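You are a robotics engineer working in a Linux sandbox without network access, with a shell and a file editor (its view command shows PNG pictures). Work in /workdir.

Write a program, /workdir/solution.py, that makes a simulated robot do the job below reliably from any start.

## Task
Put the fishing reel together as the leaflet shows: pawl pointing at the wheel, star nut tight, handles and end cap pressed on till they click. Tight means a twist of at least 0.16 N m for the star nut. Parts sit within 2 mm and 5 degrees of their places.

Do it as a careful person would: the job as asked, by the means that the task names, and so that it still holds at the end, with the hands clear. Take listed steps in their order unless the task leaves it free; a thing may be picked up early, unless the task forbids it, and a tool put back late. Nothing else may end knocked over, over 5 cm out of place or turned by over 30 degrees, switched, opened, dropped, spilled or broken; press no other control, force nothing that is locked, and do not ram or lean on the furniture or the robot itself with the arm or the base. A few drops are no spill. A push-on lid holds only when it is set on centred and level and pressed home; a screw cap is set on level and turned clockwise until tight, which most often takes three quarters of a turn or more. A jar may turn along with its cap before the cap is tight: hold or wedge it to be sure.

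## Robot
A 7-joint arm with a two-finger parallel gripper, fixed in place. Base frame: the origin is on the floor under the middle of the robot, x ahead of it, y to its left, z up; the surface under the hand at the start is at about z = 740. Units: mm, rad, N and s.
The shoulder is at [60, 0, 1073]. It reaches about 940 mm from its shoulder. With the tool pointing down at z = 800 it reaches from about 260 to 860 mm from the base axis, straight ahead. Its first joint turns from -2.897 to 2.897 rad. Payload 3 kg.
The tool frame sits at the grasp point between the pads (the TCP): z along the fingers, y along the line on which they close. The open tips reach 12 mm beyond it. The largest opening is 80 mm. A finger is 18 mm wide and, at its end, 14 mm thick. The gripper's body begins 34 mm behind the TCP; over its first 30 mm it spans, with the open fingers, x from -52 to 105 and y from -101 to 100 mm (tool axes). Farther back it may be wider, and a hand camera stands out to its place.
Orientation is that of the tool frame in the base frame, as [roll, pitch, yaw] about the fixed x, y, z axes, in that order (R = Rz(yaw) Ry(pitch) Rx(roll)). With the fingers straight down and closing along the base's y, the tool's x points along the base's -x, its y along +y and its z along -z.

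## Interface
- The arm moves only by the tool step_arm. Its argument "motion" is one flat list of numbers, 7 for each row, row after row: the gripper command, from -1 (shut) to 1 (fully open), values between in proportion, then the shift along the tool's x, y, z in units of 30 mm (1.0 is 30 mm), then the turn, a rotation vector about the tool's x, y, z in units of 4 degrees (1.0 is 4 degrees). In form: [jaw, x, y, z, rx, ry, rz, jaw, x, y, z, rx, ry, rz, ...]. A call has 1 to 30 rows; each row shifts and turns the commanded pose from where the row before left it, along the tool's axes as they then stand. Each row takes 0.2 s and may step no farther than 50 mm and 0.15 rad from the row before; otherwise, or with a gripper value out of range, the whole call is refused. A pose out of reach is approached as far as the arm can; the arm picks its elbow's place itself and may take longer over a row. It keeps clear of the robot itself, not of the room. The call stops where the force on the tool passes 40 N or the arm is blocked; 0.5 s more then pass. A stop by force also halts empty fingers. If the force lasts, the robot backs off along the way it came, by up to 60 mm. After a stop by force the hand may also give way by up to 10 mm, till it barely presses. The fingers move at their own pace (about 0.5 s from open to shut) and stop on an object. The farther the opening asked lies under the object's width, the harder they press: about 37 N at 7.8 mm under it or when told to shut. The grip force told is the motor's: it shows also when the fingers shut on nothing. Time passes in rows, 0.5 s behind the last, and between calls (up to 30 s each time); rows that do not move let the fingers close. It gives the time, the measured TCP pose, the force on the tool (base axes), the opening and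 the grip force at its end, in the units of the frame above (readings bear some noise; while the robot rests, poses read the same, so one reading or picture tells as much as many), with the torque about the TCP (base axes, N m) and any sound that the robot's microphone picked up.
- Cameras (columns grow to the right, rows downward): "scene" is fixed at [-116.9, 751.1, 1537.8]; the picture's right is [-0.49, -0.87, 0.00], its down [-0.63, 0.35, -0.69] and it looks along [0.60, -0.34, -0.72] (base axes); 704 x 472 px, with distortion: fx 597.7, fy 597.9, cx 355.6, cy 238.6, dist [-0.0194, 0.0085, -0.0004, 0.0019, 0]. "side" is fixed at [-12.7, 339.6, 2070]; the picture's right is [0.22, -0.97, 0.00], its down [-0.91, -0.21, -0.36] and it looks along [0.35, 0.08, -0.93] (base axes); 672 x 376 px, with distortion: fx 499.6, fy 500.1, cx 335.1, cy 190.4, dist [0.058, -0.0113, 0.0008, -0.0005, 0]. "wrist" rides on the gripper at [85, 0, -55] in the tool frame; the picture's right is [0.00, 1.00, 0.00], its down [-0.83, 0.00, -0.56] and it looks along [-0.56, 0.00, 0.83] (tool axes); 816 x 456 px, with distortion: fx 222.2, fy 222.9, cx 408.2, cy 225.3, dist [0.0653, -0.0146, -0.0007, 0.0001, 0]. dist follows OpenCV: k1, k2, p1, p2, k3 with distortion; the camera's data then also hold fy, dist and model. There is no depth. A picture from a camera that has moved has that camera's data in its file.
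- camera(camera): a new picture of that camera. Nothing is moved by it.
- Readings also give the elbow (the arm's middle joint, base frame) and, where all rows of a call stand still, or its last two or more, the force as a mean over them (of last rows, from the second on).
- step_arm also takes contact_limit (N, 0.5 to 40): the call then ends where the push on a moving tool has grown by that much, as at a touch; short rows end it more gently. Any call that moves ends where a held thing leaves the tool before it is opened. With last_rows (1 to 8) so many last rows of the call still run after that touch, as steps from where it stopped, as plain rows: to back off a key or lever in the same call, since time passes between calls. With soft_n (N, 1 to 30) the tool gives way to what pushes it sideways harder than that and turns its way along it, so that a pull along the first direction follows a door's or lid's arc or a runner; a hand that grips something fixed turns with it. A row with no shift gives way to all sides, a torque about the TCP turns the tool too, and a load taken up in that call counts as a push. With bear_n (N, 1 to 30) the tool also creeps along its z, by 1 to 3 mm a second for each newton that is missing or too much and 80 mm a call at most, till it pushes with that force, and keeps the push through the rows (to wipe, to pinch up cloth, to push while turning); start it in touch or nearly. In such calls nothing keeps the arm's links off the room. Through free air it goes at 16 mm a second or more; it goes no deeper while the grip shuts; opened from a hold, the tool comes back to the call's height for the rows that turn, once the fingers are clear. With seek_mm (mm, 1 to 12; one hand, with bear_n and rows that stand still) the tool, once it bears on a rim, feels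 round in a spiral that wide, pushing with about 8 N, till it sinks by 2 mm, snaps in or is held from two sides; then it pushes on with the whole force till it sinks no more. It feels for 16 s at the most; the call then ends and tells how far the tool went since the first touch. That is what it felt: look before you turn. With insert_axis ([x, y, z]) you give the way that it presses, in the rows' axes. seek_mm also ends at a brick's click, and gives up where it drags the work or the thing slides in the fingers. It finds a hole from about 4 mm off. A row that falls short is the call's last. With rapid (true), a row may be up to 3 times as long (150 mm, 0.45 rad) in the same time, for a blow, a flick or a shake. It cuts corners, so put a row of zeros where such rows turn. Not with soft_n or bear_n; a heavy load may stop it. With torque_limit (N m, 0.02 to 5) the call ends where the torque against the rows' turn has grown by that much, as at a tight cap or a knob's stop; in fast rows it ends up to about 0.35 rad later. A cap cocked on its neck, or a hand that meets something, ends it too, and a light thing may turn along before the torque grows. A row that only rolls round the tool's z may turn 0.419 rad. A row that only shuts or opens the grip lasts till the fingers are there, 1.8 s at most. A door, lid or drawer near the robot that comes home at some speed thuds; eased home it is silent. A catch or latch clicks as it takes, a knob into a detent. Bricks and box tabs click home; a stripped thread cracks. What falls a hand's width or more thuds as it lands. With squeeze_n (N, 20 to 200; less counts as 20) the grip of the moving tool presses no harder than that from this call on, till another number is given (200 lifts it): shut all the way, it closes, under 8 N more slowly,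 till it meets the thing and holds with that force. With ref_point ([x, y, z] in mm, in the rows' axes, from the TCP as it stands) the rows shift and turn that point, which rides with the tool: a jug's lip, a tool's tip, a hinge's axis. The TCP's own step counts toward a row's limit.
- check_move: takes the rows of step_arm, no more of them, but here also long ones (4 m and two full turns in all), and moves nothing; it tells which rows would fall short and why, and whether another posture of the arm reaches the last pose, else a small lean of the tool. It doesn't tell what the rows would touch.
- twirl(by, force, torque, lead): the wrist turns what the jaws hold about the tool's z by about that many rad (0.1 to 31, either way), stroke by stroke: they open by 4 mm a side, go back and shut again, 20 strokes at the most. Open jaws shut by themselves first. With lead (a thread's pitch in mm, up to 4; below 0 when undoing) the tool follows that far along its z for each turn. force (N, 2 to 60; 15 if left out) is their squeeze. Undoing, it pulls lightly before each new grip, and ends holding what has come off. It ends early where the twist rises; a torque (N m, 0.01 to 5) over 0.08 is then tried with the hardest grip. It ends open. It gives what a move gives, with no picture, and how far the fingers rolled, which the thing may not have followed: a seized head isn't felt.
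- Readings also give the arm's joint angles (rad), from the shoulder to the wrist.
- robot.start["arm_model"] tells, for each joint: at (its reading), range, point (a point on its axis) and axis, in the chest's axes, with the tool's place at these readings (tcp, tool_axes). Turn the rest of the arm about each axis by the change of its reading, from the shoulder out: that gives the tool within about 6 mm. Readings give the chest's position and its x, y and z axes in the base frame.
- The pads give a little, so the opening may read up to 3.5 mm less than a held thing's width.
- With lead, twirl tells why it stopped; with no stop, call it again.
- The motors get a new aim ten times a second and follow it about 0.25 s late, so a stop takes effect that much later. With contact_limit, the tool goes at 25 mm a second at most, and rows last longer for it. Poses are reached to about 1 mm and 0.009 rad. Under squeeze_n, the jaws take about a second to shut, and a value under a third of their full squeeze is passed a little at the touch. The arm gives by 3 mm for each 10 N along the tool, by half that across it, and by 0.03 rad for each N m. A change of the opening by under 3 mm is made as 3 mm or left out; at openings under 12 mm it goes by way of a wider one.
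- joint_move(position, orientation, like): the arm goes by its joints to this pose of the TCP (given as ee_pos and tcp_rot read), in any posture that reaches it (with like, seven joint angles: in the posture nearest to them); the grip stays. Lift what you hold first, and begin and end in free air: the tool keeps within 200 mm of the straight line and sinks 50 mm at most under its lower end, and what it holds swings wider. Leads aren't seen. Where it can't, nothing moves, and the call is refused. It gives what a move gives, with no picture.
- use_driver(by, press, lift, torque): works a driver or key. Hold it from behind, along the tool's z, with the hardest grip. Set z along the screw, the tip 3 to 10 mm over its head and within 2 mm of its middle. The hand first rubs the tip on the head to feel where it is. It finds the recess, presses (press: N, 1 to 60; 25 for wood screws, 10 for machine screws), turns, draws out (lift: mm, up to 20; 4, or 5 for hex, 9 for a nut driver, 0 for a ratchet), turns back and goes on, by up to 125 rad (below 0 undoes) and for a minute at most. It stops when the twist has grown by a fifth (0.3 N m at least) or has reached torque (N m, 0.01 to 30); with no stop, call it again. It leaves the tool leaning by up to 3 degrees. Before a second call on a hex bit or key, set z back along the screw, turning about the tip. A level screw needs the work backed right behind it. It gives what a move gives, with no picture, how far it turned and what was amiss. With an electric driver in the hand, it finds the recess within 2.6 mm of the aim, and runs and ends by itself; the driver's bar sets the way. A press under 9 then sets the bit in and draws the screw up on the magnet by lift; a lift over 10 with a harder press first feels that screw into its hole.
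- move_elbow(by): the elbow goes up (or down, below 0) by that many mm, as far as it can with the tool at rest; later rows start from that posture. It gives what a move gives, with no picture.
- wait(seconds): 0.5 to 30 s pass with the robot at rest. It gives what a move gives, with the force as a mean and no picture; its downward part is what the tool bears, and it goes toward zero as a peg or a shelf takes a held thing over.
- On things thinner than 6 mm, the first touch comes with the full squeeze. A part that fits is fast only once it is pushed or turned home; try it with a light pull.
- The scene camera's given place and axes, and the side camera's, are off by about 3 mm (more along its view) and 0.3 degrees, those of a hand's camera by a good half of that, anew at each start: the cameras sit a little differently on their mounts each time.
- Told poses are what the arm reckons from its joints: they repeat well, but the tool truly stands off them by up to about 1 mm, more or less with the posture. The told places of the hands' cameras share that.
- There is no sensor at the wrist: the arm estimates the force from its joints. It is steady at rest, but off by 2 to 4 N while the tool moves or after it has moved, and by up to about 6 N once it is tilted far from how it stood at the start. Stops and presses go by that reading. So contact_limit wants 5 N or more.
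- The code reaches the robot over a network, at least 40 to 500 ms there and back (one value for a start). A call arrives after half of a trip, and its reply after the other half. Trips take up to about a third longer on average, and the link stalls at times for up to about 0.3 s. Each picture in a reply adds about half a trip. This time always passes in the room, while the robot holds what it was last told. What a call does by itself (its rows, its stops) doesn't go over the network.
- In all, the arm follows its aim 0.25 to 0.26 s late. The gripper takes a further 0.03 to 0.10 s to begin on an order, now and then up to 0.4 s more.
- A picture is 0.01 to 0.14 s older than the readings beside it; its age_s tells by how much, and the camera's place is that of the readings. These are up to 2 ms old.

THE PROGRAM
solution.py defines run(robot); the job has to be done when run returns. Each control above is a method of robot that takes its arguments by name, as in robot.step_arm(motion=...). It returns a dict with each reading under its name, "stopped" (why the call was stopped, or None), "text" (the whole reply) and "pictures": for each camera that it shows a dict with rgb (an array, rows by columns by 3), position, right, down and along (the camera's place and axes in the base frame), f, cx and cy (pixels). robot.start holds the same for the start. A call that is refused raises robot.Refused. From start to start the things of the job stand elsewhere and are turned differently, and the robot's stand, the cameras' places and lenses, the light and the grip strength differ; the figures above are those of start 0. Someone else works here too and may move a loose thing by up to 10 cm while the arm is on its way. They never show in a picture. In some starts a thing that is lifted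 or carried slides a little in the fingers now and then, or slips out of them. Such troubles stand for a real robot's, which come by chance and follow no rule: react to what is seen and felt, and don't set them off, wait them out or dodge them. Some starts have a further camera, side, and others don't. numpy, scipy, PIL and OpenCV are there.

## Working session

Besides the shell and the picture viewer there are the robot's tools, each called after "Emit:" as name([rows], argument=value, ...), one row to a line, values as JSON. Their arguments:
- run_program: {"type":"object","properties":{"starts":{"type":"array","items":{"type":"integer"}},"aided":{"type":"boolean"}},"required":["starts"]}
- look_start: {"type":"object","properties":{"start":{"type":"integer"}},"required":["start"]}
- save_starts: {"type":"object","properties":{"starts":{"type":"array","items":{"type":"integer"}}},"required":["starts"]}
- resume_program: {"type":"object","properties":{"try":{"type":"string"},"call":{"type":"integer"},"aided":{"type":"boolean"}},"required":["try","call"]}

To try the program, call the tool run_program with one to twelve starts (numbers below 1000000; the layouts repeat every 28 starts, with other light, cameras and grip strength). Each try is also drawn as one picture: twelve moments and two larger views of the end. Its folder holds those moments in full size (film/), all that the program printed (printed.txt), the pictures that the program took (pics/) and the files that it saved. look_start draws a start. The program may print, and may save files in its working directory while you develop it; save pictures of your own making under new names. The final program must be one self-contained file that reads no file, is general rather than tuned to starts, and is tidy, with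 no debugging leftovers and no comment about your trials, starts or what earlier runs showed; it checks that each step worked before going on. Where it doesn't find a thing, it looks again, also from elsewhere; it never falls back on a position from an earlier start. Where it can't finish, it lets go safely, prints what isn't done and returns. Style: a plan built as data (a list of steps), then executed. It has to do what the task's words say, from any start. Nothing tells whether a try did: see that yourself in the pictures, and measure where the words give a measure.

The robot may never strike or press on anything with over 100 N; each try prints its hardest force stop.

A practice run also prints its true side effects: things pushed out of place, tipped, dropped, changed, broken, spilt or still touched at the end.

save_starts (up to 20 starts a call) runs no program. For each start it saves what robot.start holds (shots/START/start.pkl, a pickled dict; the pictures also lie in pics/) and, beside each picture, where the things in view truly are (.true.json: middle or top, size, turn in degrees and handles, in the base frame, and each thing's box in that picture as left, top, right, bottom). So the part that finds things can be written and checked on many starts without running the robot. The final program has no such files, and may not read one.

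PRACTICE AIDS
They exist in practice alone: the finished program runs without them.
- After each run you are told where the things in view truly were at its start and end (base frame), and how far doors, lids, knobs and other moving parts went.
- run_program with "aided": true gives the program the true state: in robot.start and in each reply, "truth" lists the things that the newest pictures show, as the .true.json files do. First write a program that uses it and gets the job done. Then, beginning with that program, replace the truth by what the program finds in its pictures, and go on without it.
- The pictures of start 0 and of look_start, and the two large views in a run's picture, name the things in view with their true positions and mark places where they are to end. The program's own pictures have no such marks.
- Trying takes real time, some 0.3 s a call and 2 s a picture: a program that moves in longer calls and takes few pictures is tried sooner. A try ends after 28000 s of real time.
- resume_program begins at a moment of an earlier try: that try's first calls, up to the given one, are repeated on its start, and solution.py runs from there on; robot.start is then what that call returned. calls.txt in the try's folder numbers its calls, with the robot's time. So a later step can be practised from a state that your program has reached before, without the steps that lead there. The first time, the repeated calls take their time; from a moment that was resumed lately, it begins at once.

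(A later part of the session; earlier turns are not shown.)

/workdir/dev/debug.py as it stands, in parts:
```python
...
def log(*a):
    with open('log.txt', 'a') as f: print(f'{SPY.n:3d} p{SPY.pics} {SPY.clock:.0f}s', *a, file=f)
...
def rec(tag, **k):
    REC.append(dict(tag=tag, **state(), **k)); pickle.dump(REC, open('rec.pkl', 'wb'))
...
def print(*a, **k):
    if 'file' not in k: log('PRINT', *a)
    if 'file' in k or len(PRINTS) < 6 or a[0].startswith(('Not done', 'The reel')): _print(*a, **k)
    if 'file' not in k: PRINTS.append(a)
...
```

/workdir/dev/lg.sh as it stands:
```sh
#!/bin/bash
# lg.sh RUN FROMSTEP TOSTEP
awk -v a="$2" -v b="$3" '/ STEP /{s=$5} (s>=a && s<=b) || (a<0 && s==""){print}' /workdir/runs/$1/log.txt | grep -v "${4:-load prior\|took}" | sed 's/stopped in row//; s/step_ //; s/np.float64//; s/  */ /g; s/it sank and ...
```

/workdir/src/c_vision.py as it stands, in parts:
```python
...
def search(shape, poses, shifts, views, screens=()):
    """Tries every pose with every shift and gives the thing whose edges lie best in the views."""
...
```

```bash
cd /workdir && W=190 dev/lg.sh 029_start58 4 5
```

```text
144 p26 240s STEP 4 bearing on the spindle
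145 p26 240s plan grasp [424.8 692.4 768.7 75. 24. ] (True,)
147 p27 248s measure bearing 0.71 [425.4 695.3 759. ] lean 0 ERR [1.4 2.3 0. ] tilt 0
148 p27 248s plan grasp [425.4 695.3 769. 75. 20. ] (True,)
153 p27 255s plan mounting [586.9 472.9 849. 40. 20.2] 
155 p28 259s load [0.76, 0.75] [ 4.3 0.1 11.7] [587.7 473.7 906.2] lean 0 ERR [1.7 1.7 1.2] tilt 0
155 p28 259s base [586.9 473.1 740. ] 45.7 [91.4] [89]
159 p28 265s [587.2 473.4 893.6] F [ 1.1 -1.9 1.8] w 25.1 8: TOUCH 
159 p28 265s seek from [0.1 0.2 1.1]
160 p28 271s [588.4 474.3 891.2] F [ 1.1 -2. 2.4] w 25.1 3: SANK 
162 p28 272s plan mounting [587.1 473.2 849. 40. 19.4] 
164 p29 274s load [0.42, 0.89] [ 5.9 0.2 10.2] [585. 471.7 906. ] lean 5 ERR [-0. -0.3 2. ] tilt 5
164 p29 274s base [586.9 473. 740. ] 45.8 [91.6] [89]
165 p29 274s plan mounting [589.4 474.8 849. 40. 14.8] 
167 p30 277s load [0.87, 0.87] [ 5.6 0.3 10.1] [586.5 473.6 906.8] lean 0 ERR [ 0.5 -0.4 1.8] tilt 0
167 p30 277s base [586.8 473.3 740. ] 45.9 [91.3] [89]
174 p30 286s [592. 477.4 893.4] F [ 0.8 -0.6 1. ] w 25.1 8: TOUCH 
174 p30 286s seek from [2.8 2.5 2.2]
175 p30 294s [590.4 475.6 889.5] F [ 0.7 -0.4 1.4] w 25.1 3: SANK 
177 p30 296s plan mounting [589.1 474.9 849. 40. 14.7] 
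179 p31 298s load [0.14, 0.86] [ 6. 0.1 18.8] [587.2 473.8 893.9] lean 3 ERR [1.2 0.8 0.9] tilt 4
179 p31 298s base [586.9 473.1 740. ] 45.8 [91.2] [89]
182 p31 303s [584.8 471. 900.5] F [-0.1 -0.2 0.3] w 24.8 10: TOUCH 
182 p31 303s seek from [-2.3 -2. 0.8]
183 p31 308s [585. 471.4 896.5] F [ 0.9 -0.2 1.2] w 24.8 3: SANK 
184 p31 311s [585.4 471.4 894.8] F [-0.6 -2.8 14.4] w 24.8 
185 p32 311s load [0.22, 0.43] [-1.3 0.1 21.2] [589.7 475.2 878.5] lean 30 ERR [ 5.7 3.2 -1.5] tilt 35
186 p32 313s [584.8 471.2 897. ] F [ 4.2 2.6 -12.1] w 24.3 
187 p32 313s plan mounting [589.9 471.8 856. -20. -12.1] 
188 p32 314s [585. 470.9 931. ] F [ 1.2 0. -0.1] w 0.0 2: the held thing left the tool 
188 p32 314s PRINT bearing on the spindle: the bearing slipped out of the fingers
189 p32 314s plan viewing [586.9 473.1 926. 30. 0. ] 
191 p33 317s base [587. 472.8 740. ] 44.8 [91.2] [90]
191 p33 317s inspect 0.34 36.3 [586.1 474.5 875.3] lean 0 ERR [ 2.1 -0.5 -4.7] tilt 42
192 p34 317s base [587. 472.8 740. ] 44.8 [91.2] [90]
192 p34 317s inspect 0.36 36.2 [586.1 474.5 875.2] lean 0 ERR [ 2.1 -0.5 -4.8] tilt 42
193 p34 317s plan pressing [587. 472.8 855. 40. 0. ] 
201 p34 330s [585.5 476.8 868.7] F [-3.6 -5.8 24.3] w 17.6 
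202 p34 331s [585.5 476.8 868.7] F [-4.9 -7. 28. ] w 17.6 
203 p34 332s [585.5 476.8 868.7] F [-6.1 -8.1 31.4] w 17.6 
204 p34 333s [585.5 476.8 868.7] F [-7.4 -9.3 34.8] w 17.6 
205 p34 334s [585.5 476.8 868.8] F [-2.5 -5.7 3.9] w 17.6 1: the force on the tool passed its limit at 40 N (the readings are from after the stop) 
206 p34 335s pressed 13.8
206 p34 335s PRINT bearing on the spindle: the part does not go down to its seat
207 p34 335s plan viewing [587. 472.8 926. 30. 0. ] 
209 p35 338s base [587. 472.9 740. ] 44.8 [91.2] [90]
209 p35 338s inspect 0.37 None None
210 p35 338s plan grasp [590.8 475.9 850.9 -30. 0. ] (True,)
212 p36 343s measure bearing 0.54 [600.5 475.5 850.1] lean 88 ERR [13.5 1.5 56.1] tilt 0 dyaw 127
212 p36 343s plan grasp None (True,)
212 p36 343s plan grasp None (False,)
213 p36 343s plan toppling (array([606.2, 481.5, 876.3, 44.6, 8. ]), array([ 9.9, 16.9, -0. ])) 
223 p36 360s plan grasp None (True,)
223 p36 360s plan grasp None (False,)
224 p36 360s plan viewing [610.5 492.4 925.1 30. 0. ] 
226 p37 363s measure bearing 0.24 [597.9 487.9 850.1] lean 88 ERR [10.9 13.9 56.1] tilt 0 dyaw -180
226 p37 363s measure bearing 0.62 [538.6 474.5 826.7] lean 0 ERR [ 0.6 0.5 -1.3] tilt 0
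226 p37 363s measure bearing 0.19 [672.1 530.3 781.2] lean 88 ERR [ 85.1 56.3 -12.8] tilt 0 dyaw 96
227 p37 363s plan grasp [538.6 474.5 836.7 210. -0. ] (True,)
229 p38 374s measure bearing 0.64 [537.9 472.7 826.7] lean 0 ERR [-0.1 -1.3 -1.3] tilt 0
230 p38 374s plan grasp [537.9 472.7 836.7 210. -0. ] (True,)
235 p38 381s plan mounting [586.8 472.7 849.6 40. -0.4] 
237 p39 388s load [0.92, 0.94] [ 0.1 0.3 14.1] [587. 473.8 906.2] lean 0 ERR [2. 0.8 0.2] tilt 2
237 p39 388s base [587. 472.9 740. ] 44.8 [89.1] [90]
239 p39 392s [587.3 472.9 894.3] F [0.1 0.6 2.4] w 25.1 11: TOUCH 
239 p39 392s seek from [0. 0.2 0.2]
240 p39 401s [589.9 475. 890. ] F [0.3 1.5 1.3] w 25.1 3: SANK 
241 p39 404s [590.5 475.3 887.9] F [-4. -3. 14.7] w 25.1 
242 p40 404s load [0.91, 0.94] [ 0.7 0.2 11.6] [589.7 474.9 880.3] lean 1 ERR [1.7 0.9 0.3] tilt 0
242 p40 404s release [ 2.8 2.1 -3.7]
245 p41 407s base [586.9 472.9 740. ] 44.8 [89.0] [90]
245 p41 407s inspect 0.9 43.7 [587.1 473. 882.7] lean 1 ERR [-0.9 -1. 2.7] tilt 0
246 p41 407s plan pressing [586.9 472.9 855. 40. 0. ] 
251 p41 417s [588.4 474.4 867.6] F [-1.9 -2.6 21.6] w 15.2 
252 p41 418s [588.3 474.6 865.4] F [-1.5 -2.6 21.9] w 15.2 
253 p41 418s [588.4 474.5 863.5] F [-1.3 -2.5 21.8] w 15.2 
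254 p41 420s [588.3 474.4 860.7] F [-1. -3. 22.3] w 15.2 
255 p41 420s [588.1 474.4 858.8] F [-1. -2.8 22.5] w 15.2 
256 p41 421s [588.3 474.3 857.2] F [-0.9 -3.1 22.8] w 15.2 
257 p41 422s [588.3 474.4 855.8] F [-0.9 -2.9 23.2] w 15.2 
258 p41 423s [588.3 474.4 855.7] F [-2.3 -4.1 27. ] w 15.2 
259 p41 424s [588.4 474.5 855.7] F [-3.5 -5.3 30.6] w 15.2 
260 p41 425s [588.4 474.5 855.7] F [-4.8 -6.6 34.1] w 15.2 
261 p41 426s [588.4 474.5 855.7] F [-6. -7.7 37.6] w 15.2 
262 p41 428s pressed 0.7
262 p41 428s STEP 5 washer on the spindle
263 p41 428s plan grasp [459.4 663.9 764.9 45. 16. ] (True,)
265 p42 431s measure washer 0.85 [461.2 666.3 756.1] lean 27 ERR [2.2 2.3 0.1] tilt 26
265 p42 431s plan grasp None (True,)
266 p42 431s plan grasp [458.5 668.8 764.8 136.8 28. ] (False,)
268 p43 437s measure washer 0.0 None
268 p43 437s measure washer 0.0 None
268 p43 437s measure washer 0.33 [419.9 682.5 757. ] lean 0 ERR [-39.1 18.5 1. ] tilt 26
277 p46 452s sight {'washer': [[458.0, 666.0, 755.0]]}
278 p46 452s plan grasp [457.7 665.7 764.7 60. 16. ] (True,)
280 p47 459s measure washer 0.73 [461. 667.2 756.1] lean 27 ERR [2. 3.2 0.1] tilt 26
280 p47 459s plan grasp None (True,)
281 p47 459s plan grasp [458.3 669.6 765. 138.3 32. ] (False,)
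283 p48 464s measure washer 0.07 [448.6 676.2 749.5] lean 0 ERR [-10.4 12.2 -6.5] tilt 26
283 p48 464s measure washer 0.0 None
283 p48 464s measure washer 0.0 None
293 p51 483s sight {'washer': [[467.0, 609.0, 755.0]]}
294 p51 483s plan grasp [466.6 609.2 765.2 0. 0. ] (True,)
296 p52 490s measure washer 0.0 None
296 p52 490s measure washer 0.76 [458.2 662.6 756.3] lean 28 ERR [-0.8 -1.4 0.3] tilt 26
296 p52 490s measure washer 0.0 None
296 p52 490s plan grasp None (True,)
297 p52 490s plan grasp [455.6 665.5 765. -48. -32. ] (False,)
299 p53 498s measure washer 0.93 [458.4 663.1 756.8] lean 31 ERR [-0.6 -0.9 0.8] tilt 26
300 p53 498s plan grasp [456.1 666.5 768.2 124.7 -2.8] (True,)
302 p54 506s measure washer 0.75 [458.4 662.4 756. ] lean 27 ERR [-0.6 -1.6 0. ] tilt 26
302 p54 506s plan grasp None (True,)
303 p54 506s plan grasp [455.9 665. 764.4 134.4 24. ] (False,)
305 p55 510s measure washer 0.0 None
305 p55 510s measure washer 0.34 [421.9 678.5 757. ] lean 0 ERR [-37.1 14.5 1. ] tilt 26
305 p55 510s measure washer 0.0 None
312 p57 527s sight {'washer': [[460.0, 662.0, 747.0]]}
313 p57 527s plan grasp [459.7 662.2 761. 45. 0. ] (True,)
315 p58 533s measure washer 0.78 [458.4 662.7 756.2] lean 28 ERR [-0.6 -1.3 0.2] tilt 26
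316 p58 533s plan grasp [455.9 665.5 767.9 132.8 -3.7] (True,)
318 p59 538s measure washer 0.69 [459. 662.4 755.8] lean 26 ERR [-0. -1.6 -0.2] tilt 26
318 p59 538s plan grasp None (True,)
319 p59 538s plan grasp [456.8 665.2 765.2 -52.3 -36. ] (False,)
321 p60 546s measure washer 0.92 [459.3 662.8 753.6] lean 16 ERR [ 0.3 -1.2 -2.4] tilt 26
321 p60 546s plan grasp None (True,)
322 p60 546s plan grasp [457.7 664.4 764.8 -45.4 -28. ] (False,)
328 p60 554s plan parking [200. 600. 754.9 0. -44.3] 
330 p60 562s release [-387.6 126.2 -140.4]
333 p60 564s plan grasp [199.3 599.2 753.5 65.1 -0.2] (True,)
335 p61 569s measure washer 0.93 [199.7 598.9 742. ] lean 0 ERR [-0.3 -1.1 0. ] tilt 0
336 p61 569s plan grasp [199.7 598.9 753.5 75. -0. ] (True,)
338 p62 573s measure washer 0.93 [199.5 598.6 742. ] lean 0 ERR [-0.5 -1.4 0. ] tilt 0
339 p62 573s plan grasp [199.5 598.6 753.5 75. -0. ] (True,)
342 p62 578s [200. 598.5 754.7] F [-0.3 -1.2 1.3] w 0.0 1: the force on the tool passed its limit at 192 N (the readings are from after the stop) 
343 p62 579s PRINT washer on the spindle: the fingers did not close on the washer
344 p62 579s plan grasp [199.5 598.6 753.5 75. -0. ] (True,)
346 p63 582s measure washer 0.93 [199.2 600.1 742. ] lean 0 ERR [ 0.2 -1.9 0. ] tilt 0
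347 p63 582s plan grasp [199.2 600.1 753.5 75. -0. ] (True,)
352 p63 589s plan mounting [586.3 472.5 856.8 40. 0.2] 
353 p63 593s [509.2 498.3 916.5] F [-0.8 0.6 1.8] w 0.0 14: the held thing left the tool ['heard: thud'] 
353 p63 593s PRINT washer on the spindle: the washer slipped out of the fingers
354 p63 593s plan viewing [586.9 472.9 926. 30. 0. ] 
356 p64 595s base [587.5 471.7 740. ] 44.8 [90.5] [90]
356 p64 595s inspect 0.44 None None
356 p64 595s plan grasp None (True,)
356 p64 595s plan grasp None (False,)
357 p64 595s plan viewing [509.7 498.8 880. 30. 0. ] 
359 p65 600s measure washer 0.0 [502.9 511.5 755. ] lean 87 ERR [ 46.9 -11.5 13. ] tilt 0 dyaw 160
359 p65 600s measure washer 0.93 [455.7 520.9 742. ] lean 0 ERR [-0.3 -2.1 0. ] tilt 0
359 p65 600s measure washer 0.16 [482.2 469.9 770. ] lean 0 ERR [ 26.2 -53.1 28. ] tilt 0
360 p65 600s plan grasp [455.7 520.9 753.5 -15. 0. ] (True,)
362 p66 609s measure washer 0.91 [455.6 521.2 742. ] lean 0 ERR [-0.4 -1.8 0. ] tilt 0
363 p66 609s plan grasp [455.6 521.2 753.5 -15. 0. ] (True,)
369 p66 616s plan mounting [587.9 472.1 856.4 40. 0.1] 
370 p66 618s [456.1 521.4 879.7] F [0.6 0.7 1.6] w 0.0 4: the held thing left the tool 
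370 p66 618s PRINT washer on the spindle: the washer slipped out of the fingers
371 p66 618s plan viewing [587.5 471.7 926. 30. 0. ] 
373 p67 621s base [587.4 471.8 740. ] 44.8 [90.5] [90]
373 p67 621s inspect 0.43 None None
374 p67 621s plan grasp [455.5 521.5 753.5 -15. 0. ] (True,)
376 p68 626s measure washer 0.83 [448.2 517. 742. ] lean 0 ERR [ 0.2 -1. 0. ] tilt 0
377 p68 626s plan grasp [448.2 517. 753.5 -15. 0. ] (True,)
380 p68 632s [447.8 517. 754.7] F [ 0.5 -1.7 1.8] w 0.0 1: the force on the tool passed its limit at 152 N (the readings are from after the stop) 
381 p68 633s PRINT washer on the spindle: the fingers did not close on the washer
382 p68 633s plan grasp [448.2 517. 753.5 -15. 0. ] (True,)
384 p69 636s measure washer 0.93 [447.7 516.9 742. ] lean 0 ERR [-0.3 -1.1 0. ] tilt 0
385 p69 636s plan grasp [447.7 516.9 753.5 -15. -0. ] (True,)
389 p69 642s [447.2 517.5 754.9] F [ 1.4 -0.9 1.9] w 0.0 1: the force on the tool passed its limit at 40 N (the readings are from after the stop) 
390 p69 643s PRINT washer on the spindle: the fingers did not close on the washer
391 p69 643s plan grasp [447.7 516.9 753.5 -15. -0. ] (True,)
393 p70 646s measure washer 0.9 [449.8 523. 742. ] lean 0 ERR [-0.2 -2. 0. ] tilt 0
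394 p70 646s plan grasp [449.8 523. 753.5 -15. -0. ] (True,)
398 p70 653s [449.9 523. 766.5] F [ 0.8 -0.4 1.4] w 0.0 2: the held thing left the tool 
398 p70 653s PRINT washer on the spindle: the washer slipped out of the fingers
398 p70 653s PRINT Stopped: gave up after 6 attempts
399 p70 657s PRINT Not done: washer on the spindle, collar on the spindle, star nut on the spindle, handle on the right pin, handle on the left pin, end cap on the spindle
```

```bash
cd /workdir && W=190 dev/lg.sh 029_start69 2 2 | head -60; W=190 dev/lg.sh 029_start71 -1 0 | head -30
```

```text
 71 p16 108s STEP 2 bearing on the spindle
 72 p16 108s plan grasp [692. 240.9 768.9 30. 0. ] (True,)
 74 p17 113s measure bearing 0.95 [688.9 238.2 759. ] lean 0 ERR [-1.1 -1.8 0. ] tilt 0
 75 p17 113s plan grasp [688.9 238.2 769. 15. -0. ] (True,)
 77 p18 117s measure bearing 0.92 [688.8 238.5 759. ] lean 0 ERR [-1.2 -1.5 0. ] tilt 0
 78 p18 117s plan grasp [688.8 238.5 769. 15. -0. ] (True,)
 83 p18 124s plan mounting [650.2 -30.6 849. 0. -0.2] 
 84 p18 126s [670.2 112.7 915.5] F [1. 1.4 1.7] w 0.0 8: the held thing left the tool ['heard: thud'] 
 84 p18 126s PRINT bearing on the spindle: the bearing slipped out of the fingers
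 85 p18 126s plan viewing [649.9 -30.6 926. 0. 0. ] 
 87 p19 129s base [649.9 -30.8 740. ] -0.2 [] []
 87 p19 129s inspect 0.14 None None
 88 p19 129s plan grasp [670.1 112.7 761.5 75. 0. ] (True,)
 90 p20 134s measure bearing 0.01 [660.6 120. 760.7] lean 88 ERR [-29.4 -20. 1.7] tilt 0 dyaw 87
 90 p20 134s measure bearing 0.92 [689.2 137.1 759. ] lean 0 ERR [-0.8 -2.9 0. ] tilt 0
 90 p20 134s measure bearing 0.7 [605.8 133.5 744. ] lean 0 ERR [ 0.8 -2.5 0. ] tilt 180
 91 p20 134s plan grasp [689.2 137.1 769. 15. 0. ] (True,)
 93 p21 141s measure bearing 0.95 [688.7 138.5 759. ] lean 0 ERR [-1.3 -1.5 0. ] tilt 0
 94 p21 141s plan grasp [688.7 138.5 769. 15. -0. ] (True,)
 99 p21 148s plan mounting [650.4 -30.8 849. 0. 0.3] 
101 p22 151s load [0.9, 0.94] [ 0.2 0.1 15.7] [650.7 -30.2 906. ] lean 1 ERR [-0.3 -1.2 -1. ] tilt 1
101 p22 151s base [649.8 -30.5 740. ] -0.3 [] []
103 p22 155s [649.9 -30.6 892.8] F [-0.5 0.8 1.1] w 24.1 12: TOUCH 
104 p22 158s [650.1 -30.9 889.8] F [0.2 1.2 1.5] w 24.1 11: TOUCH 
105 p23 158s load [0.87, 0.89] [-0.1 -0.1 15.9] [650.3 -31. 878. ] lean 0 ERR [-0.7 -1. -1. ] tilt 0
105 p23 158s release [ 0.4 -0.5 -6. ]
108 p24 160s base [649.8 -30.8 740. ] -0.1 [] []
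108 p24 160s inspect 0.92 84.6 [650. -30.9 878.6] lean 1 ERR [-1. -0.9 -0.4] tilt 0
109 p24 160s plan pressing [649.8 -30.8 849. 0. 0. ] 
112 p24 168s [649.7 -30.4 857. ] F [-4.5 4.3 17.7] w 15.1 
113 p24 169s pressed 8.0
114 p24 169s plan pressing [651.8 -29.1 812.8 40. -47. ] 
116 p24 179s [653.3 -28.6 822.3] F [-1.6 -1.3 18.5] w 15.1 
117 p24 180s [653.1 -28.7 819.4] F [-2.8 0.1 18.5] w 15.1 
118 p24 181s [653.1 -28.7 817.5] F [-2.5 -0.7 17.3] w 15.1 
119 p24 182s [653.3 -28.7 815.5] F [-2.6 -2.5 19.2] w 15.1 
120 p24 182s [653.4 -28.9 813.1] F [-4.5 -0.3 20.1] w 15.1 
121 p24 183s [653.2 -28.6 811.4] F [-2. -1.7 19.2] w 15.1 
122 p24 184s [654.7 -28. 809.9] F [ 1.6 -0.9 21.2] w 15.1 
123 p24 185s [654.8 -27.7 809.9] F [ 1.3 -1.1 24.5] w 15.1 
124 p24 186s [655.7 -27. 809.9] F [ 1.4 -1.2 29.3] w 15.1 
125 p24 188s pressed -2.9
125 p24 188s PRINT bearing on the spindle: the part does not go down to its seat
126 p24 188s plan viewing [649.8 -30.8 926. 0. 0. ] 
128 p25 191s base [649.8 -30.6 740. ] -0.2 [] []
128 p25 191s inspect 0.78 -0.6 [649.8 -31. 793.4] lean 0 ERR [-0.2 -1. -0.6] tilt 0
129 p26 191s base [649.8 -30.4 740. ] -0.3 [] []
129 p26 191s inspect 0.8 -0.6 [649.8 -30.9 793.4] lean 0 ERR [-0.2 -0.9 -0.6] tilt 0
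130 p26 191s plan pressing [651.8 -28.7 812.8 40. -47. ] 
135 p26 204s [653.6 -27.7 810.1] F [ 2.8 -0.3 10.1] w 15.1 
136 p26 205s [653.8 -27.1 810.1] F [ 2.8 0.1 14.5] w 15.1 
137 p26 206s [654.9 -26.9 810.1] F [ 2.2 -0.3 19.4] w 15.3 
138 p26 207s [654.9 -26.9 810.1] F [ 1.8 -0.3 24.3] w 15.3 
139 p26 208s [655.5 -26.6 810.1] F [ 2.2 -1. 28.3] w 15.1 
140 p26 210s pressed -2.7
140 p26 210s PRINT bearing on the spindle: the part does not go down to its seat
141 p26 210s plan viewing [649.8 -30.4 926. 0. 0. ] 
143 p27 213s base [649.8 -30.4 740. ] -0.2 [] []
143 p27 213s inspect 0.76 -0.7 [649.8 -30.8 793.3] lean 0 ERR [-0.2 -0.8 -0.7] tilt 0
144 p28 213s base [649.7 -30.4 740. ] -0.1 [] []
 20 p7 30s sight {'spool': [1], ' wheel': [530], 'pawl': [6], 'earing': [1, 0], 'washer': [1], 'collar': [0], 'ar nut': [1], 'handle': [0, 1, 725], 'nd cap': [0, 277]}
 20 p7 30s survey base [702. -81.1 740. ] -0.1 leaflet [144.8 120.6 0. ] {'spool': 1, ' wheel': 1, 'pawl': 1, 'earing': 2, 'washer': 1, 'collar': 1, 'ar nut': 1, 'handle': 3, 'nd cap': 2} ca
 20 p7 30s STEP 0 click wheel on the spindle
 20 p7 30s plan grasp None (True,)
 20 p7 30s plan grasp None (False,)
 20 p7 30s plan viewing None 
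 21 p8 30s measure click wheel 0.42 [ 839.8 -428.8 745. ] lean 0 ERR [ 169.8 -502.8 0. ] tilt 0
 21 p8 30s measure click wheel 0.42 [ 839.8 -428.8 745. ] lean 0 ERR [ 169.8 -502.8 0. ] tilt 0
 21 p8 30s measure click wheel 0.19 [ 824.9 -426.6 745. ] lean 0 ERR [ 154.9 -500.6 0. ] tilt 0
 21 p8 30s plan grasp None (True,)
 21 p8 30s plan grasp None (False,)
 21 p8 30s plan dragging None 
 21 p8 30s PRINT click wheel on the spindle: no pose for freeing the click wheel is in reach
 21 p8 30s plan grasp None (True,)
 21 p8 30s plan grasp None (False,)
 21 p8 30s plan viewing None 
 22 p9 30s measure click wheel 0.41 [ 839.8 -428.9 745. ] lean 0 ERR [ 169.8 -502.9 0. ] tilt 0
 22 p9 30s measure click wheel 0.41 [ 839.9 -428.9 745. ] lean 0 ERR [ 169.9 -502.9 0. ] tilt 0
 22 p9 30s measure click wheel 0.21 [ 824.4 -427.6 745. ] lean 0 ERR [ 154.4 -501.6 0. ] tilt 0
 22 p9 30s plan grasp None (True,)
 22 p9 30s plan grasp None (False,)
 22 p9 30s plan dragging None 
 22 p9 30s PRINT click wheel on the spindle: no pose for freeing the click wheel is in reach
 22 p9 30s plan grasp None (True,)
 22 p9 30s plan grasp None (False,)
 22 p9 30s plan viewing None 
 23 p10 30s measure click wheel 0.41 [ 839.8 -428.8 745. ] lean 0 ERR [ 169.8 -502.8 0. ] tilt 0
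 23 p10 30s measure click wheel 0.41 [ 839.8 -428.8 745. ] lean 0 ERR [ 169.8 -502.8 0. ] tilt 0
 23 p10 30s measure click wheel 0.2 [ 824.5 -428.5 745. ] lean 0 ERR [ 154.5 -502.5 0. ] tilt 0
 23 p10 30s plan grasp None (True,)
```

```bash
cd /workdir && W=170 dev/lg.sh 029_start70 8 9 | grep -v "plan\|base" | head -70; echo; W=170 dev/lg.sh 029_start75 1 1 | grep -v base; W=170 dev/lg.sh 029_start75 8 8 | grep -v "plan\|base"; W=170 dev/lg.sh 029_start59 6 6 | head -12
```

```text
239 p41 582s STEP 8 handle on the right pin
242 p42 588s measure handle 0.61 [ 605.6 -153.2 751.4] lean 87 ERR [0.6 0.8 0.4] tilt 88 dyaw 0
250 p43 601s load [0.37, 0.52] [15.9 0.4 18.9] [699.4 14.5 876.5] lean 1 ERR [-0.6 -0.5 -0.5] tilt 3
253 p43 607s [694.8 11.2 862.6] F [ 2.7 -1.8 2.1] w 21.2 11: TOUCH 
253 p43 607s seek from [-0.1 0.4 -2. ]
254 p43 626s [696.3 11.6 847.9] F [ -1.7 -12. 9.6] w 21.1 
255 p44 626s load [0.23, 0.47] [ 7.1 0.7 23.9] [704.1 21.8 843.3] lean 8 ERR [4.1 4.8 3.3] tilt 2
259 p45 631s load [0.29, 0.46] [ 7.6 1. 24.1] [697.5 14.9 877.8] lean 0 ERR [5.5 4.9 1.8] tilt 14
262 p45 636s [693. 8.4 866.2] F [ 0.5 -3.3 2.1] w 21.0 7: TOUCH 
262 p45 636s seek from [3. 1. 3.3]
263 p45 644s [689.2 2.1 847.8] F [ 1.7 -2.1 1.9] w 21.0 3: SANK 
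264 p46 644s load [0.5, 0.5] [ 7.4 1.1 24. ] [697.5 10.5 841.1] lean 0 ERR [4.5 5.5 2.1] tilt 11
264 p46 644s release [ -0.7 -5.2 -14.9]
267 p47 648s inspect 0.27 None None
270 p48 652s inspect 0.12 None None
270 p48 652s PRINT handle on the right pin: the part is not on its post
273 p49 655s inspect 0.14 None None
276 p50 660s measure handle 0.04 [705.5 11.8 838.2] lean 0 ERR [123.5 26.8 87.2] tilt 88
276 p50 660s measure handle 0.26 [711.9 61.8 883.8] lean 0 ERR [129.9 76.8 132.8] tilt 88
279 p51 668s measure handle 0.61 [581.7 -14.8 751.4] lean 88 ERR [-0.3 0.2 0.4] tilt 88 dyaw 0
287 p51 684s [549.8 -99.6 757.7] F [-0.5 0.2 1.3] w 21.2 14: TOUCH 
287 p51 684s release [-149.9 -92.3 -88.5]
292 p52 690s measure handle 0.72 [554. -91.4 751.4] lean 87 ERR [-0. 0.6 0.4] tilt 86 dyaw 81
300 p53 704s load [0.4, 0.51] [15.4 -0.2 18.1] [699.7 15.5 877.2] lean 1 ERR [ 0.7 -0.5 -0.8] tilt 1
304 p53 712s [696.1 10.2 861.5] F [ 1.1 -1.4 2.9] w 21.1 12: TOUCH 
304 p53 712s seek from [ 0.4 -0.9 -2.1]
305 p53 717s [697.8 10.9 845.8] F [ 1.2 -2.3 2.6] w 21.1 3: SANK 
306 p54 717s load [0.41, 0.45] [14.8 -0.4 17.9] [702.1 15.5 838.8] lean 1 ERR [ 1.1 0.5 -0.2] tilt 1
306 p54 717s release [ 2.6 -0.1 -17.2]
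309 p55 720s inspect 0.42 None None
312 p56 725s inspect 0.57 3.2 [700.1 16.2 842.7] lean 2 ERR [-0.9 0.2 1.7] tilt 0
319 p56 734s [699.3 13.4 866.3] F [ 0.1 -3. 11.3] w 0.0 
320 p56 735s [699.8 13.4 866. ] F [ 0.1 -3. 13.3] w 0.0 
321 p56 736s [699.8 13.3 865.6] F [-0.8 -3.1 16.9] w 0.0 
322 p56 737s [700.1 12.6 864.9] F [-1. -4.5 20.5] w 0.0 ['heard: snap'] 
323 p56 739s pressed -2.1
324 p57 739s inspect 0.6 1.4 [700.2 16.4 840.9] lean 2 ERR [-0.8 -0.6 1.9] tilt 0
327 p58 742s STEP 9 handle on the left pin
328 p59 742s measure handle 0.0 None
337 p62 754s sight {'handle': [[651.0, -153.0, 751.0]]}
340 p63 764s measure handle 0.7 [ 645.3 -136.8 751.4] lean 87 ERR [0.3 0.2 0.4] tilt 88 dyaw 101
349 p64 779s load [0.3, 0.49] [15.3 0.2 18. ] [699.2 123.7 877.3] lean 1 ERR [ 0.2 -0.3 0.3] tilt 2
352 p64 786s [695.2 129.1 848.4] F [ 0.3 -0.7 1. ] w 21.1 5: TOUCH 
353 p65 786s load [0.25, 0.51] [ 7.1 0.2 23.2] [703.3 119.8 844.7] lean 10 ERR [ 3.3 -4.2 3.7] tilt 2
357 p66 792s load [0.35, 0.41] [ 7.5 0.4 23.3] [699.7 124.2 877.5] lean 0 ERR [ 4.7 -3.8 2.5] tilt 10
359 p66 796s [692.9 128.7 865.6] F [-0.1 1.6 -0.2] w 21.1 7: TOUCH 
359 p66 796s seek from [ 2.9 -1.8 3.3]
360 p66 807s [696.7 128. 853.6] F [ 0.2 -0.6 1.1] w 21.1 3: SANK 
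364 p67 812s load [0.33, 0.48] [ 8.7 0.8 23.9] [699.3 124.1 876.6] lean 0 ERR [ 4.3 -2.9 0.6] tilt 6
367 p67 817s [687.5 132.6 864.4] F [ 0. -0.1 1.8] w 21.1 8: TOUCH 
367 p67 817s seek from [-2.6 2.7 0.8]
368 p67 824s [688.2 128.2 847.9] F [-1.4 0.9 2.3] w 21.1 3: SANK 
369 p68 824s load [0.53, 0.63] [ 9. 1.4 24. ] [697.4 122.4 840.2] lean 0 ERR [ 4.4 -2.6 1.2] tilt 5
369 p68 824s release [ -1.4 -1.1 -15.8]
372 p69 827s inspect 0.37 None None
375 p70 832s inspect 0.19 None None
375 p70 832s PRINT handle on the left pin: the part is not on its post
378 p71 835s inspect 0.14 None None
381 p72 840s measure handle 0.53 [692.5 124.4 838.2] lean 0 ERR [ 0.5 -0.6 -1.8] tilt 0
384 p73 844s measure handle 0.36 [693.5 124.1 838.2] lean 0 ERR [ 1.5 -0.9 -1.8] tilt 0
384 p73 844s measure handle 0.39 [693.7 124. 838.2] lean 0 ERR [ 1.7 -1. -1.8] tilt 0
384 p73 844s measure handle 0.37 [693.6 124.1 838.2] lean 0 ERR [ 1.6 -0.9 -1.8] tilt 0
392 p74 857s load [0.44, 0.47] [13.6 0.6 16.7] [700.3 125.2 879.1] lean 2 ERR [ 1.3 -0.8 0.1] tilt 1
399 p74 867s [700.5 122.2 861.4] F [-1.1 1.3 1.9] w 22.6 11: TOUCH 
399 p74 867s seek from [-0.2 0.3 -0.6]
400 p74 882s [705. 122.9 845.8] F [ 0.2 -0.3 2.9] w 22.6 3: SANK 
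401 p75 882s load [0.51, 0.52] [13.8 0.4 16.7] [704.6 124.4 839.7] lean 0 ERR [ 0.6 -0.6 -0.3] tilt 2
401 p75 882s release [ 4. 1. -16.3]
404 p76 885s inspect 0.61 1.8 [703. 124.5 841.3] lean 1 ERR [-0. 0.5 0.3] tilt 0
410 p76 895s [701.3 124.2 866.7] F [-0.3 1.2 9.1] w 0.0 

 42 p11 74s STEP 1 pawl on the pawl pin
 42 p11 74s plan grasp None (True,)
 43 p11 74s plan grasp [370.8 456.4 759.5 70.4 0. ] (False,)
 45 p12 78s measure pawl 0.62 [369.6 451. 746. ] lean 0 ERR [0.6 0. 0. ] tilt 0 dyaw -0.6 yaw -155
 45 p12 78s plan grasp None (True,)
 46 p12 78s plan grasp [371.9 457.1 759.5 69.4 0. ] (False,)
 50 p12 84s PRINT pawl on the pawl pin: the fingers did not close on the pawl
 50 p12 84s plan grasp None (True,)
 51 p12 84s plan grasp [371.9 457.1 759.5 69.4 0. ] (False,)
 53 p13 86s measure pawl 0.0 [379.2 457.5 746. ] lean 0 ERR [-58.8 72.5 0. ] tilt 0 dyaw 25.5 yaw -130
 53 p13 86s measure pawl 0.84 [439. 385. 746.] lean 0 ERR [1. 0. 0.] tilt 0 dyaw 1.1 yaw -130
 53 p13 86s plan grasp None (True,)
 54 p13 86s plan grasp [438.3 391.5 759.5 96.1 -0. ] (False,)
 56 p14 90s measure pawl 0.62 [438.5 384.8 746. ] lean 0 ERR [ 0.5 -0.2 0. ] tilt 0 dyaw 0.4 yaw -130
 56 p14 90s plan grasp None (True,)
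 57 p14 90s plan grasp [437.9 391.2 759.5 95.4 0. ] (False,)
 62 p14 97s plan parking [425. 375. 759.1 150. -0. ] 
 63 p14 100s [429.9 381.7 781.7] F [ 1.5 0.1 -0.1] w 0.0 7: the held thing left the tool 
 63 p14 100s PRINT pawl on the pawl pin: the pawl slipped out of the fingers
 64 p14 100s plan viewing [580.9 479.9 861.5 120. 0. ] 
 66 p15 103s inspect 0.3 None None
 67 p15 103s plan grasp [429.8 381.9 759.5 0. 28. ] (True,)
 69 p16 109s measure pawl 0.84 [428.8 366.9 746. ] lean 0 ERR [-0.2 0.9 0. ] tilt 0 dyaw 1.0 yaw -139
 69 p16 109s plan grasp None (True,)
 70 p16 109s plan grasp [429.2 373.4 759.5 87. 0. ] (False,)
 72 p17 115s measure pawl 0.61 [429.2 366.1 746. ] lean 0 ERR [0.2 0.1 0. ] tilt 0 dyaw -0.5 yaw -139
 72 p17 115s plan grasp None (True,)
 73 p17 115s plan grasp [429.8 372.6 759.5 85.5 0. ] (False,)
 78 p17 121s plan parking [425. 375. 759.9 150. -0.2] 
 80 p17 129s [425. 375.1 759.8] F [-0.6 -0.3 0.4] w 13.3 14: TOUCH 
 80 p17 129s release [-156.5 -104.3 -45.6]
 83 p17 132s plan grasp [424.4 375.4 759.4 -30.4 28.2] (True,)
 85 p18 138s measure pawl 0.8 [429.7 372.9 746. ] lean 0 ERR [-0.3 0.9 0. ] tilt 0 dyaw -0.4 yaw -76
 86 p18 138s plan grasp [424.2 376.3 759.5 -31.4 28. ] (True,)
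 91 p18 145s plan mounting [581. 479.7 795.1 134.6 28.1] 
 93 p19 152s load [0.59, 0.44] [ 9.1 -0.5 17.2] [575.9 485.5 814.2] lean 1 ERR [0.9 0.5 0.2] tilt 0 dyaw -0.6 yaw 91
 98 p19 160s [581.1 479.1 795.8] F [-1.1 -0.2 0.2] w 13.3 3: TOUCH 
 99 p20 160s load [0.62, 0.63] [ 9.2 -0.3 17.3] [576.6 484. 782.3] lean 0 ERR [ 0.6 -0. 0.3] tilt 0 dyaw -1.0 yaw 91
 99 p20 160s release [-0. -0.8 -9.2]
102 p21 163s inspect 0.77 0.6 [576.2 484.6 782.1] lean 0 ERR [0.2 0.6 0.1] tilt 0 dyaw 0.1 yaw 91
301 p55 632s STEP 8 handle on the right pin
304 p56 638s measure handle 0.65 [612.1 235.2 751.4] lean 87 ERR [0.1 0.2 0.4] tilt 88 dyaw 0
312 p57 649s load [0.44, 0.58] [16.2 -0.4 18.7] [591.6 470.9 877.6] lean 1 ERR [ 0.6 -0.1 -0.4] tilt 1
317 p57 656s [590.6 465. 861.6] F [-1.8 -0.6 -1.2] w 21.1 11: TOUCH 
317 p57 656s seek from [ 0.8 -0. -3. ]
319 p58 675s load [0.44, 0.55] [15.6 -0.4 18.7] [592.7 472.4 838.2] lean 2 ERR [ 0.7 0.4 -0.8] tilt 1
319 p58 675s release [ 3.5 1.2 -17.8]
322 p59 678s inspect 0.3 None None
325 p60 682s inspect 0.76 1.6 [591.4 472.5 841.1] lean 1 ERR [ 0.4 -0.5 0.1] tilt 0
334 p60 694s [590.5 471.1 866.7] F [ 0.6 -3.5 9.7] w 0.0 
335 p60 696s [590.8 471.4 866.4] F [ 1. -4. 11.8] w 0.0 
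336 p60 696s [590.8 471.4 866.1] F [ 0.8 -3.4 15.2] w 0.0 
337 p60 697s [591.7 471. 865.4] F [ 1.4 -4.7 17.1] w 0.0 ['heard: snap'] 
338 p60 699s pressed -1.6
339 p61 699s inspect 0.49 3.4 [589.4 471.8 842.9] lean 1 ERR [-2.6 -2.2 3.9] tilt 0
339 p61 699s PRINT handle on the right pin: the part has not clicked home
342 p62 702s inspect 0.56 3.4 [589.4 472.5 842.9] lean 2 ERR [-2.6 -1.5 3.9] tilt 0
343 p63 702s inspect 0.58 3.1 [589.4 472.5 842.6] lean 2 ERR [-2.6 -1.5 3.6] tilt 0
344 p64 702s inspect 0.57 2.9 [589.5 472.6 842.4] lean 3 ERR [-2.5 -1.4 3.4] tilt 0
206 p33 339s STEP 6 collar on the spindle
207 p33 339s plan grasp [563. 129.1 753.5 0. -0. ] (True,)
209 p34 344s measure collar 0.83 [562.1 129.5 744.5] lean 0 ERR [ 0.1 -0.5 0.5] tilt 0
210 p34 344s plan grasp [562.1 129.5 753.5 0. -0. ] (True,)
214 p34 351s PRINT collar on the spindle: the fingers did not close on the collar
215 p34 351s plan grasp [562.1 129.5 753.5 15. -0. ] (True,)
217 p35 354s measure collar 0.0 None
217 p35 354s measure collar 0.88 [638.1 128.4 744.5] lean 0 ERR [ 1.1 -0.6 0.5] tilt 0
217 p35 354s measure collar 0.06 [691.8 222.4 744.5] lean 0 ERR [54.8 93.4 0.5] tilt 0
218 p35 354s plan grasp [638.1 128.4 753.5 -30. 0. ] (True,)
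220 p36 358s measure collar 0.8 [637.1 129.1 744.5] lean 0 ERR [0.1 0.1 0.5] tilt 0
221 p36 358s plan grasp [637.1 129.1 753.5 -30. -0. ] (True,)
```

```bash
cd /workdir && cat > dev/t31.py <<'EOF'
# error of close measures along the view, against the tool's tilt
import re,glob,pickle,numpy as np,sys
for d in sorted(glob.glob('/workdir/runs/029_*')):
    R={r['pic']:r for r in pickle.load(open(d+'/rec.pkl','rb')) if r['tag']=='look'}
    out=[]
    for l in open(d+'/log.txt'):
        m=re.search(r'p(\d+) .*measure (.*?) (0\.\d+) \[.*?\] lean (\d+) ERR \[(.*?)\]',l)
        if m and float(m[3])>.6:
            e=np.array(m[5].split(),float); r=R[int(m[1])]['reading']
            from scipy.spatial.transform import Rotation
            T=Rotation.from_euler('xyz',r['tcp_rot']).as_matrix(); yaw=np.arctan2(T[1,1],T[0,1])-np.pi/2; a=np.array([np.cos(yaw),np.sin(yaw),0])
            tilt=np.degrees(np.arctan2(T[:,2]@a,-T[2,2]))
            if np.abs(e).max()<8: out.append(f"{m[2][-4:]}{tilt:+.0f}:{e@a:+.1f}")
    print(d[-2:],R[max(R)]['shift'].round(1),' '.join(out[:16]))
EOF
python3 dev/t31.py
```

```text
57 [ 0.  -0.2  1.7] heel+0:-0.1 pawl+28:+0.6 ring+4:+0.3 pool+0:+0.6 ring+24:-0.1 sher+20:+7.3 sher+20:+7.3 sher+4:+4.5 llar-0:-0.7  nut+0:-0.5 ndle-33:+0.3  cap+0:+0.6
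58 [ 1.8  1.2 -3.8] pawl-0:+1.2 pawl+28:+1.6 ring+12:+2.0 ndle-33:+1.1 ring+24:+2.6 ring-0:+0.8 ring+0:+0.7 sher+16:+3.2 sher+16:+3.8 sher+0:-0.8 sher-32:+0.3 sher-3:-1.0 sher-0:-1.3 sher-4:-1.2 sher-36:+1.1 sher-1:-1.1
59 [ 2.4  0.4 -0.9] heel+0:+0.2 pawl-24:+0.1 pawl+28:-2.5 ring+0:+0.0 pool+12:+0.0 ring-0:-0.1 sher-0:+0.4 sher-23:+0.3 llar+0:+0.1 llar-0:+0.9 llar-0:+0.0  nut-0:+0.3 ndle-30:+0.6 ndle-25:-0.7  cap+0:-0.3
62 [-2.   0.2 -2.3] heel-0:-1.2 pawl+28:-1.4 ring+12:-1.7 pool+4:-0.1 ring+20:-1.5 ring+16:-1.7 sher+12:-0.9 sher+20:-2.2 llar-0:-1.4  nut+0:-1.0 ndle-30:-2.4 ndle-33:+1.2 ndle-33:+0.7 ndle-33:+0.5 ndle-41:+0.6  cap-0:-1.1
63 [1.8 1.3 1.6] heel+0:-0.2 pawl+28:-0.4 ring-0:-0.1 pool-12:-0.3 ring+4:-0.6 ring+12:-0.7 sher+0:+0.5 llar+0:-0.4  nut+0:-1.2 ndle-32:-0.7 ndle-32:-0.5  cap-0:-1.0
65 [1.6 1.9 0. ] heel-0:-0.7 pawl+28:+0.2 ring+4:-0.7 pool-0:+0.1 pool-0:+0.2 pool-0:-0.0 ring+0:-0.2 sher-0:-0.5 llar-0:-1.2  nut-0:-0.3 ndle-32:+0.5  cap+0:-0.5  cap+0:-0.5
66 [-0.6  1.2 -1.1] heel+0:-0.3 pawl+0:+0.1 pawl+28:-1.8 ring+24:+0.0 pool+12:+0.6 ring+24:-0.5 sher+24:-0.2 llar+8:-0.5  nut-0:-0.9  cap+2:-0.7
69 [ 0.8  0.2 -0.6] pawl+28:-2.3 ring+0:-1.9 ring-0:-1.5 ring-0:-3.0 ring-0:-2.2 ring-0:-1.6
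70 [ 1.  -0.4  0.8] pawl+28:+0.4 ring+0:+0.8 ring+0:+0.4 pool-0:+0.9 ring+12:+0.9 llar+0:-0.6  nut+4:+1.5 ndle-33:+0.2 ndle+28:-0.3 ndle-35:-0.6 ndle-32:+0.1  cap+0:+0.6
71 [-1.8 -0.  -1.8] 
74 [ 0.7  1.7 -3.2] heel+0:+0.4 pawl+28:+2.0 ring-0:-0.2 pool-0:+0.1 ring+0:-0.6 sher+0:+0.3 llar-0:-0.9  nut-0:+0.7 ndle-33:+0.2 ndle-32:+0.2 ndle+34:+0.9  cap-0:+0.1
75 [ 1.1  0.9 -3.8] pawl+0:+0.2 pawl-0:+0.4 pawl+0:-0.3 pawl+28:-0.2 pawl-0:+0.1 pawl+28:-0.7 ring+16:+0.1 ring+16:-0.3 ring+24:-0.2 pool+8:+0.5 ring+0:-0.5 sher+0:+0.0 sher+20:+0.3 llar-0:+0.4  nut-0:+0.4 ndle-33:+0.2
```

```bash
cd /workdir && cat dev/t23.py; python3 dev/t23.py 029_start70:43 029_start70:44 029_start70:64 029_start70:65 029_start70:54 029_start70:75
```

```text
from lib import *
ims=[]
for a in sys.argv[1:]:
    run,pic=a.split(':'); j,v=replay(run,int(pic)); b=j.bench
    ims.append(draw(v.p,v,[j.arm.held],[],size=380,pad=30)); p=j.arm.load.place
    j.eye.measure_load(v); print(a,p,j.arm.load.place,j.arm.pose)
    ims.append(draw(v.p,v,[j.arm.held],[],size=380,pad=30))
sheet(ims,4)
029_start70:43 [14.55  0.   17.81] [15.9   0.44 18.95] [696.     9.7  884.9   49.96  54.6 ]
029_start70:44 [15.9   0.44 18.95] [ 7.12  0.73 23.93] [696.3   11.6  847.9   49.64  53.69]
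029_start70:64 [14.8   0.   17.68] [15.29  0.2  18.02] [695.   128.4  884.6  -49.76  55.29]
029_start70:65 [15.29  0.2  18.02] [ 7.11  0.18 23.2 ] [695.2  129.1  848.4  -49.73  55.81]
029_start70:54 [15.38 -0.15 18.07] [14.82 -0.35 17.95] [697.8   10.9  845.8   49.76  54.49]
029_start70:75 [13.63  0.6  16.69] [13.8   0.41 16.7 ] [705.   122.9  845.8  -60.01  36.1 ]
```

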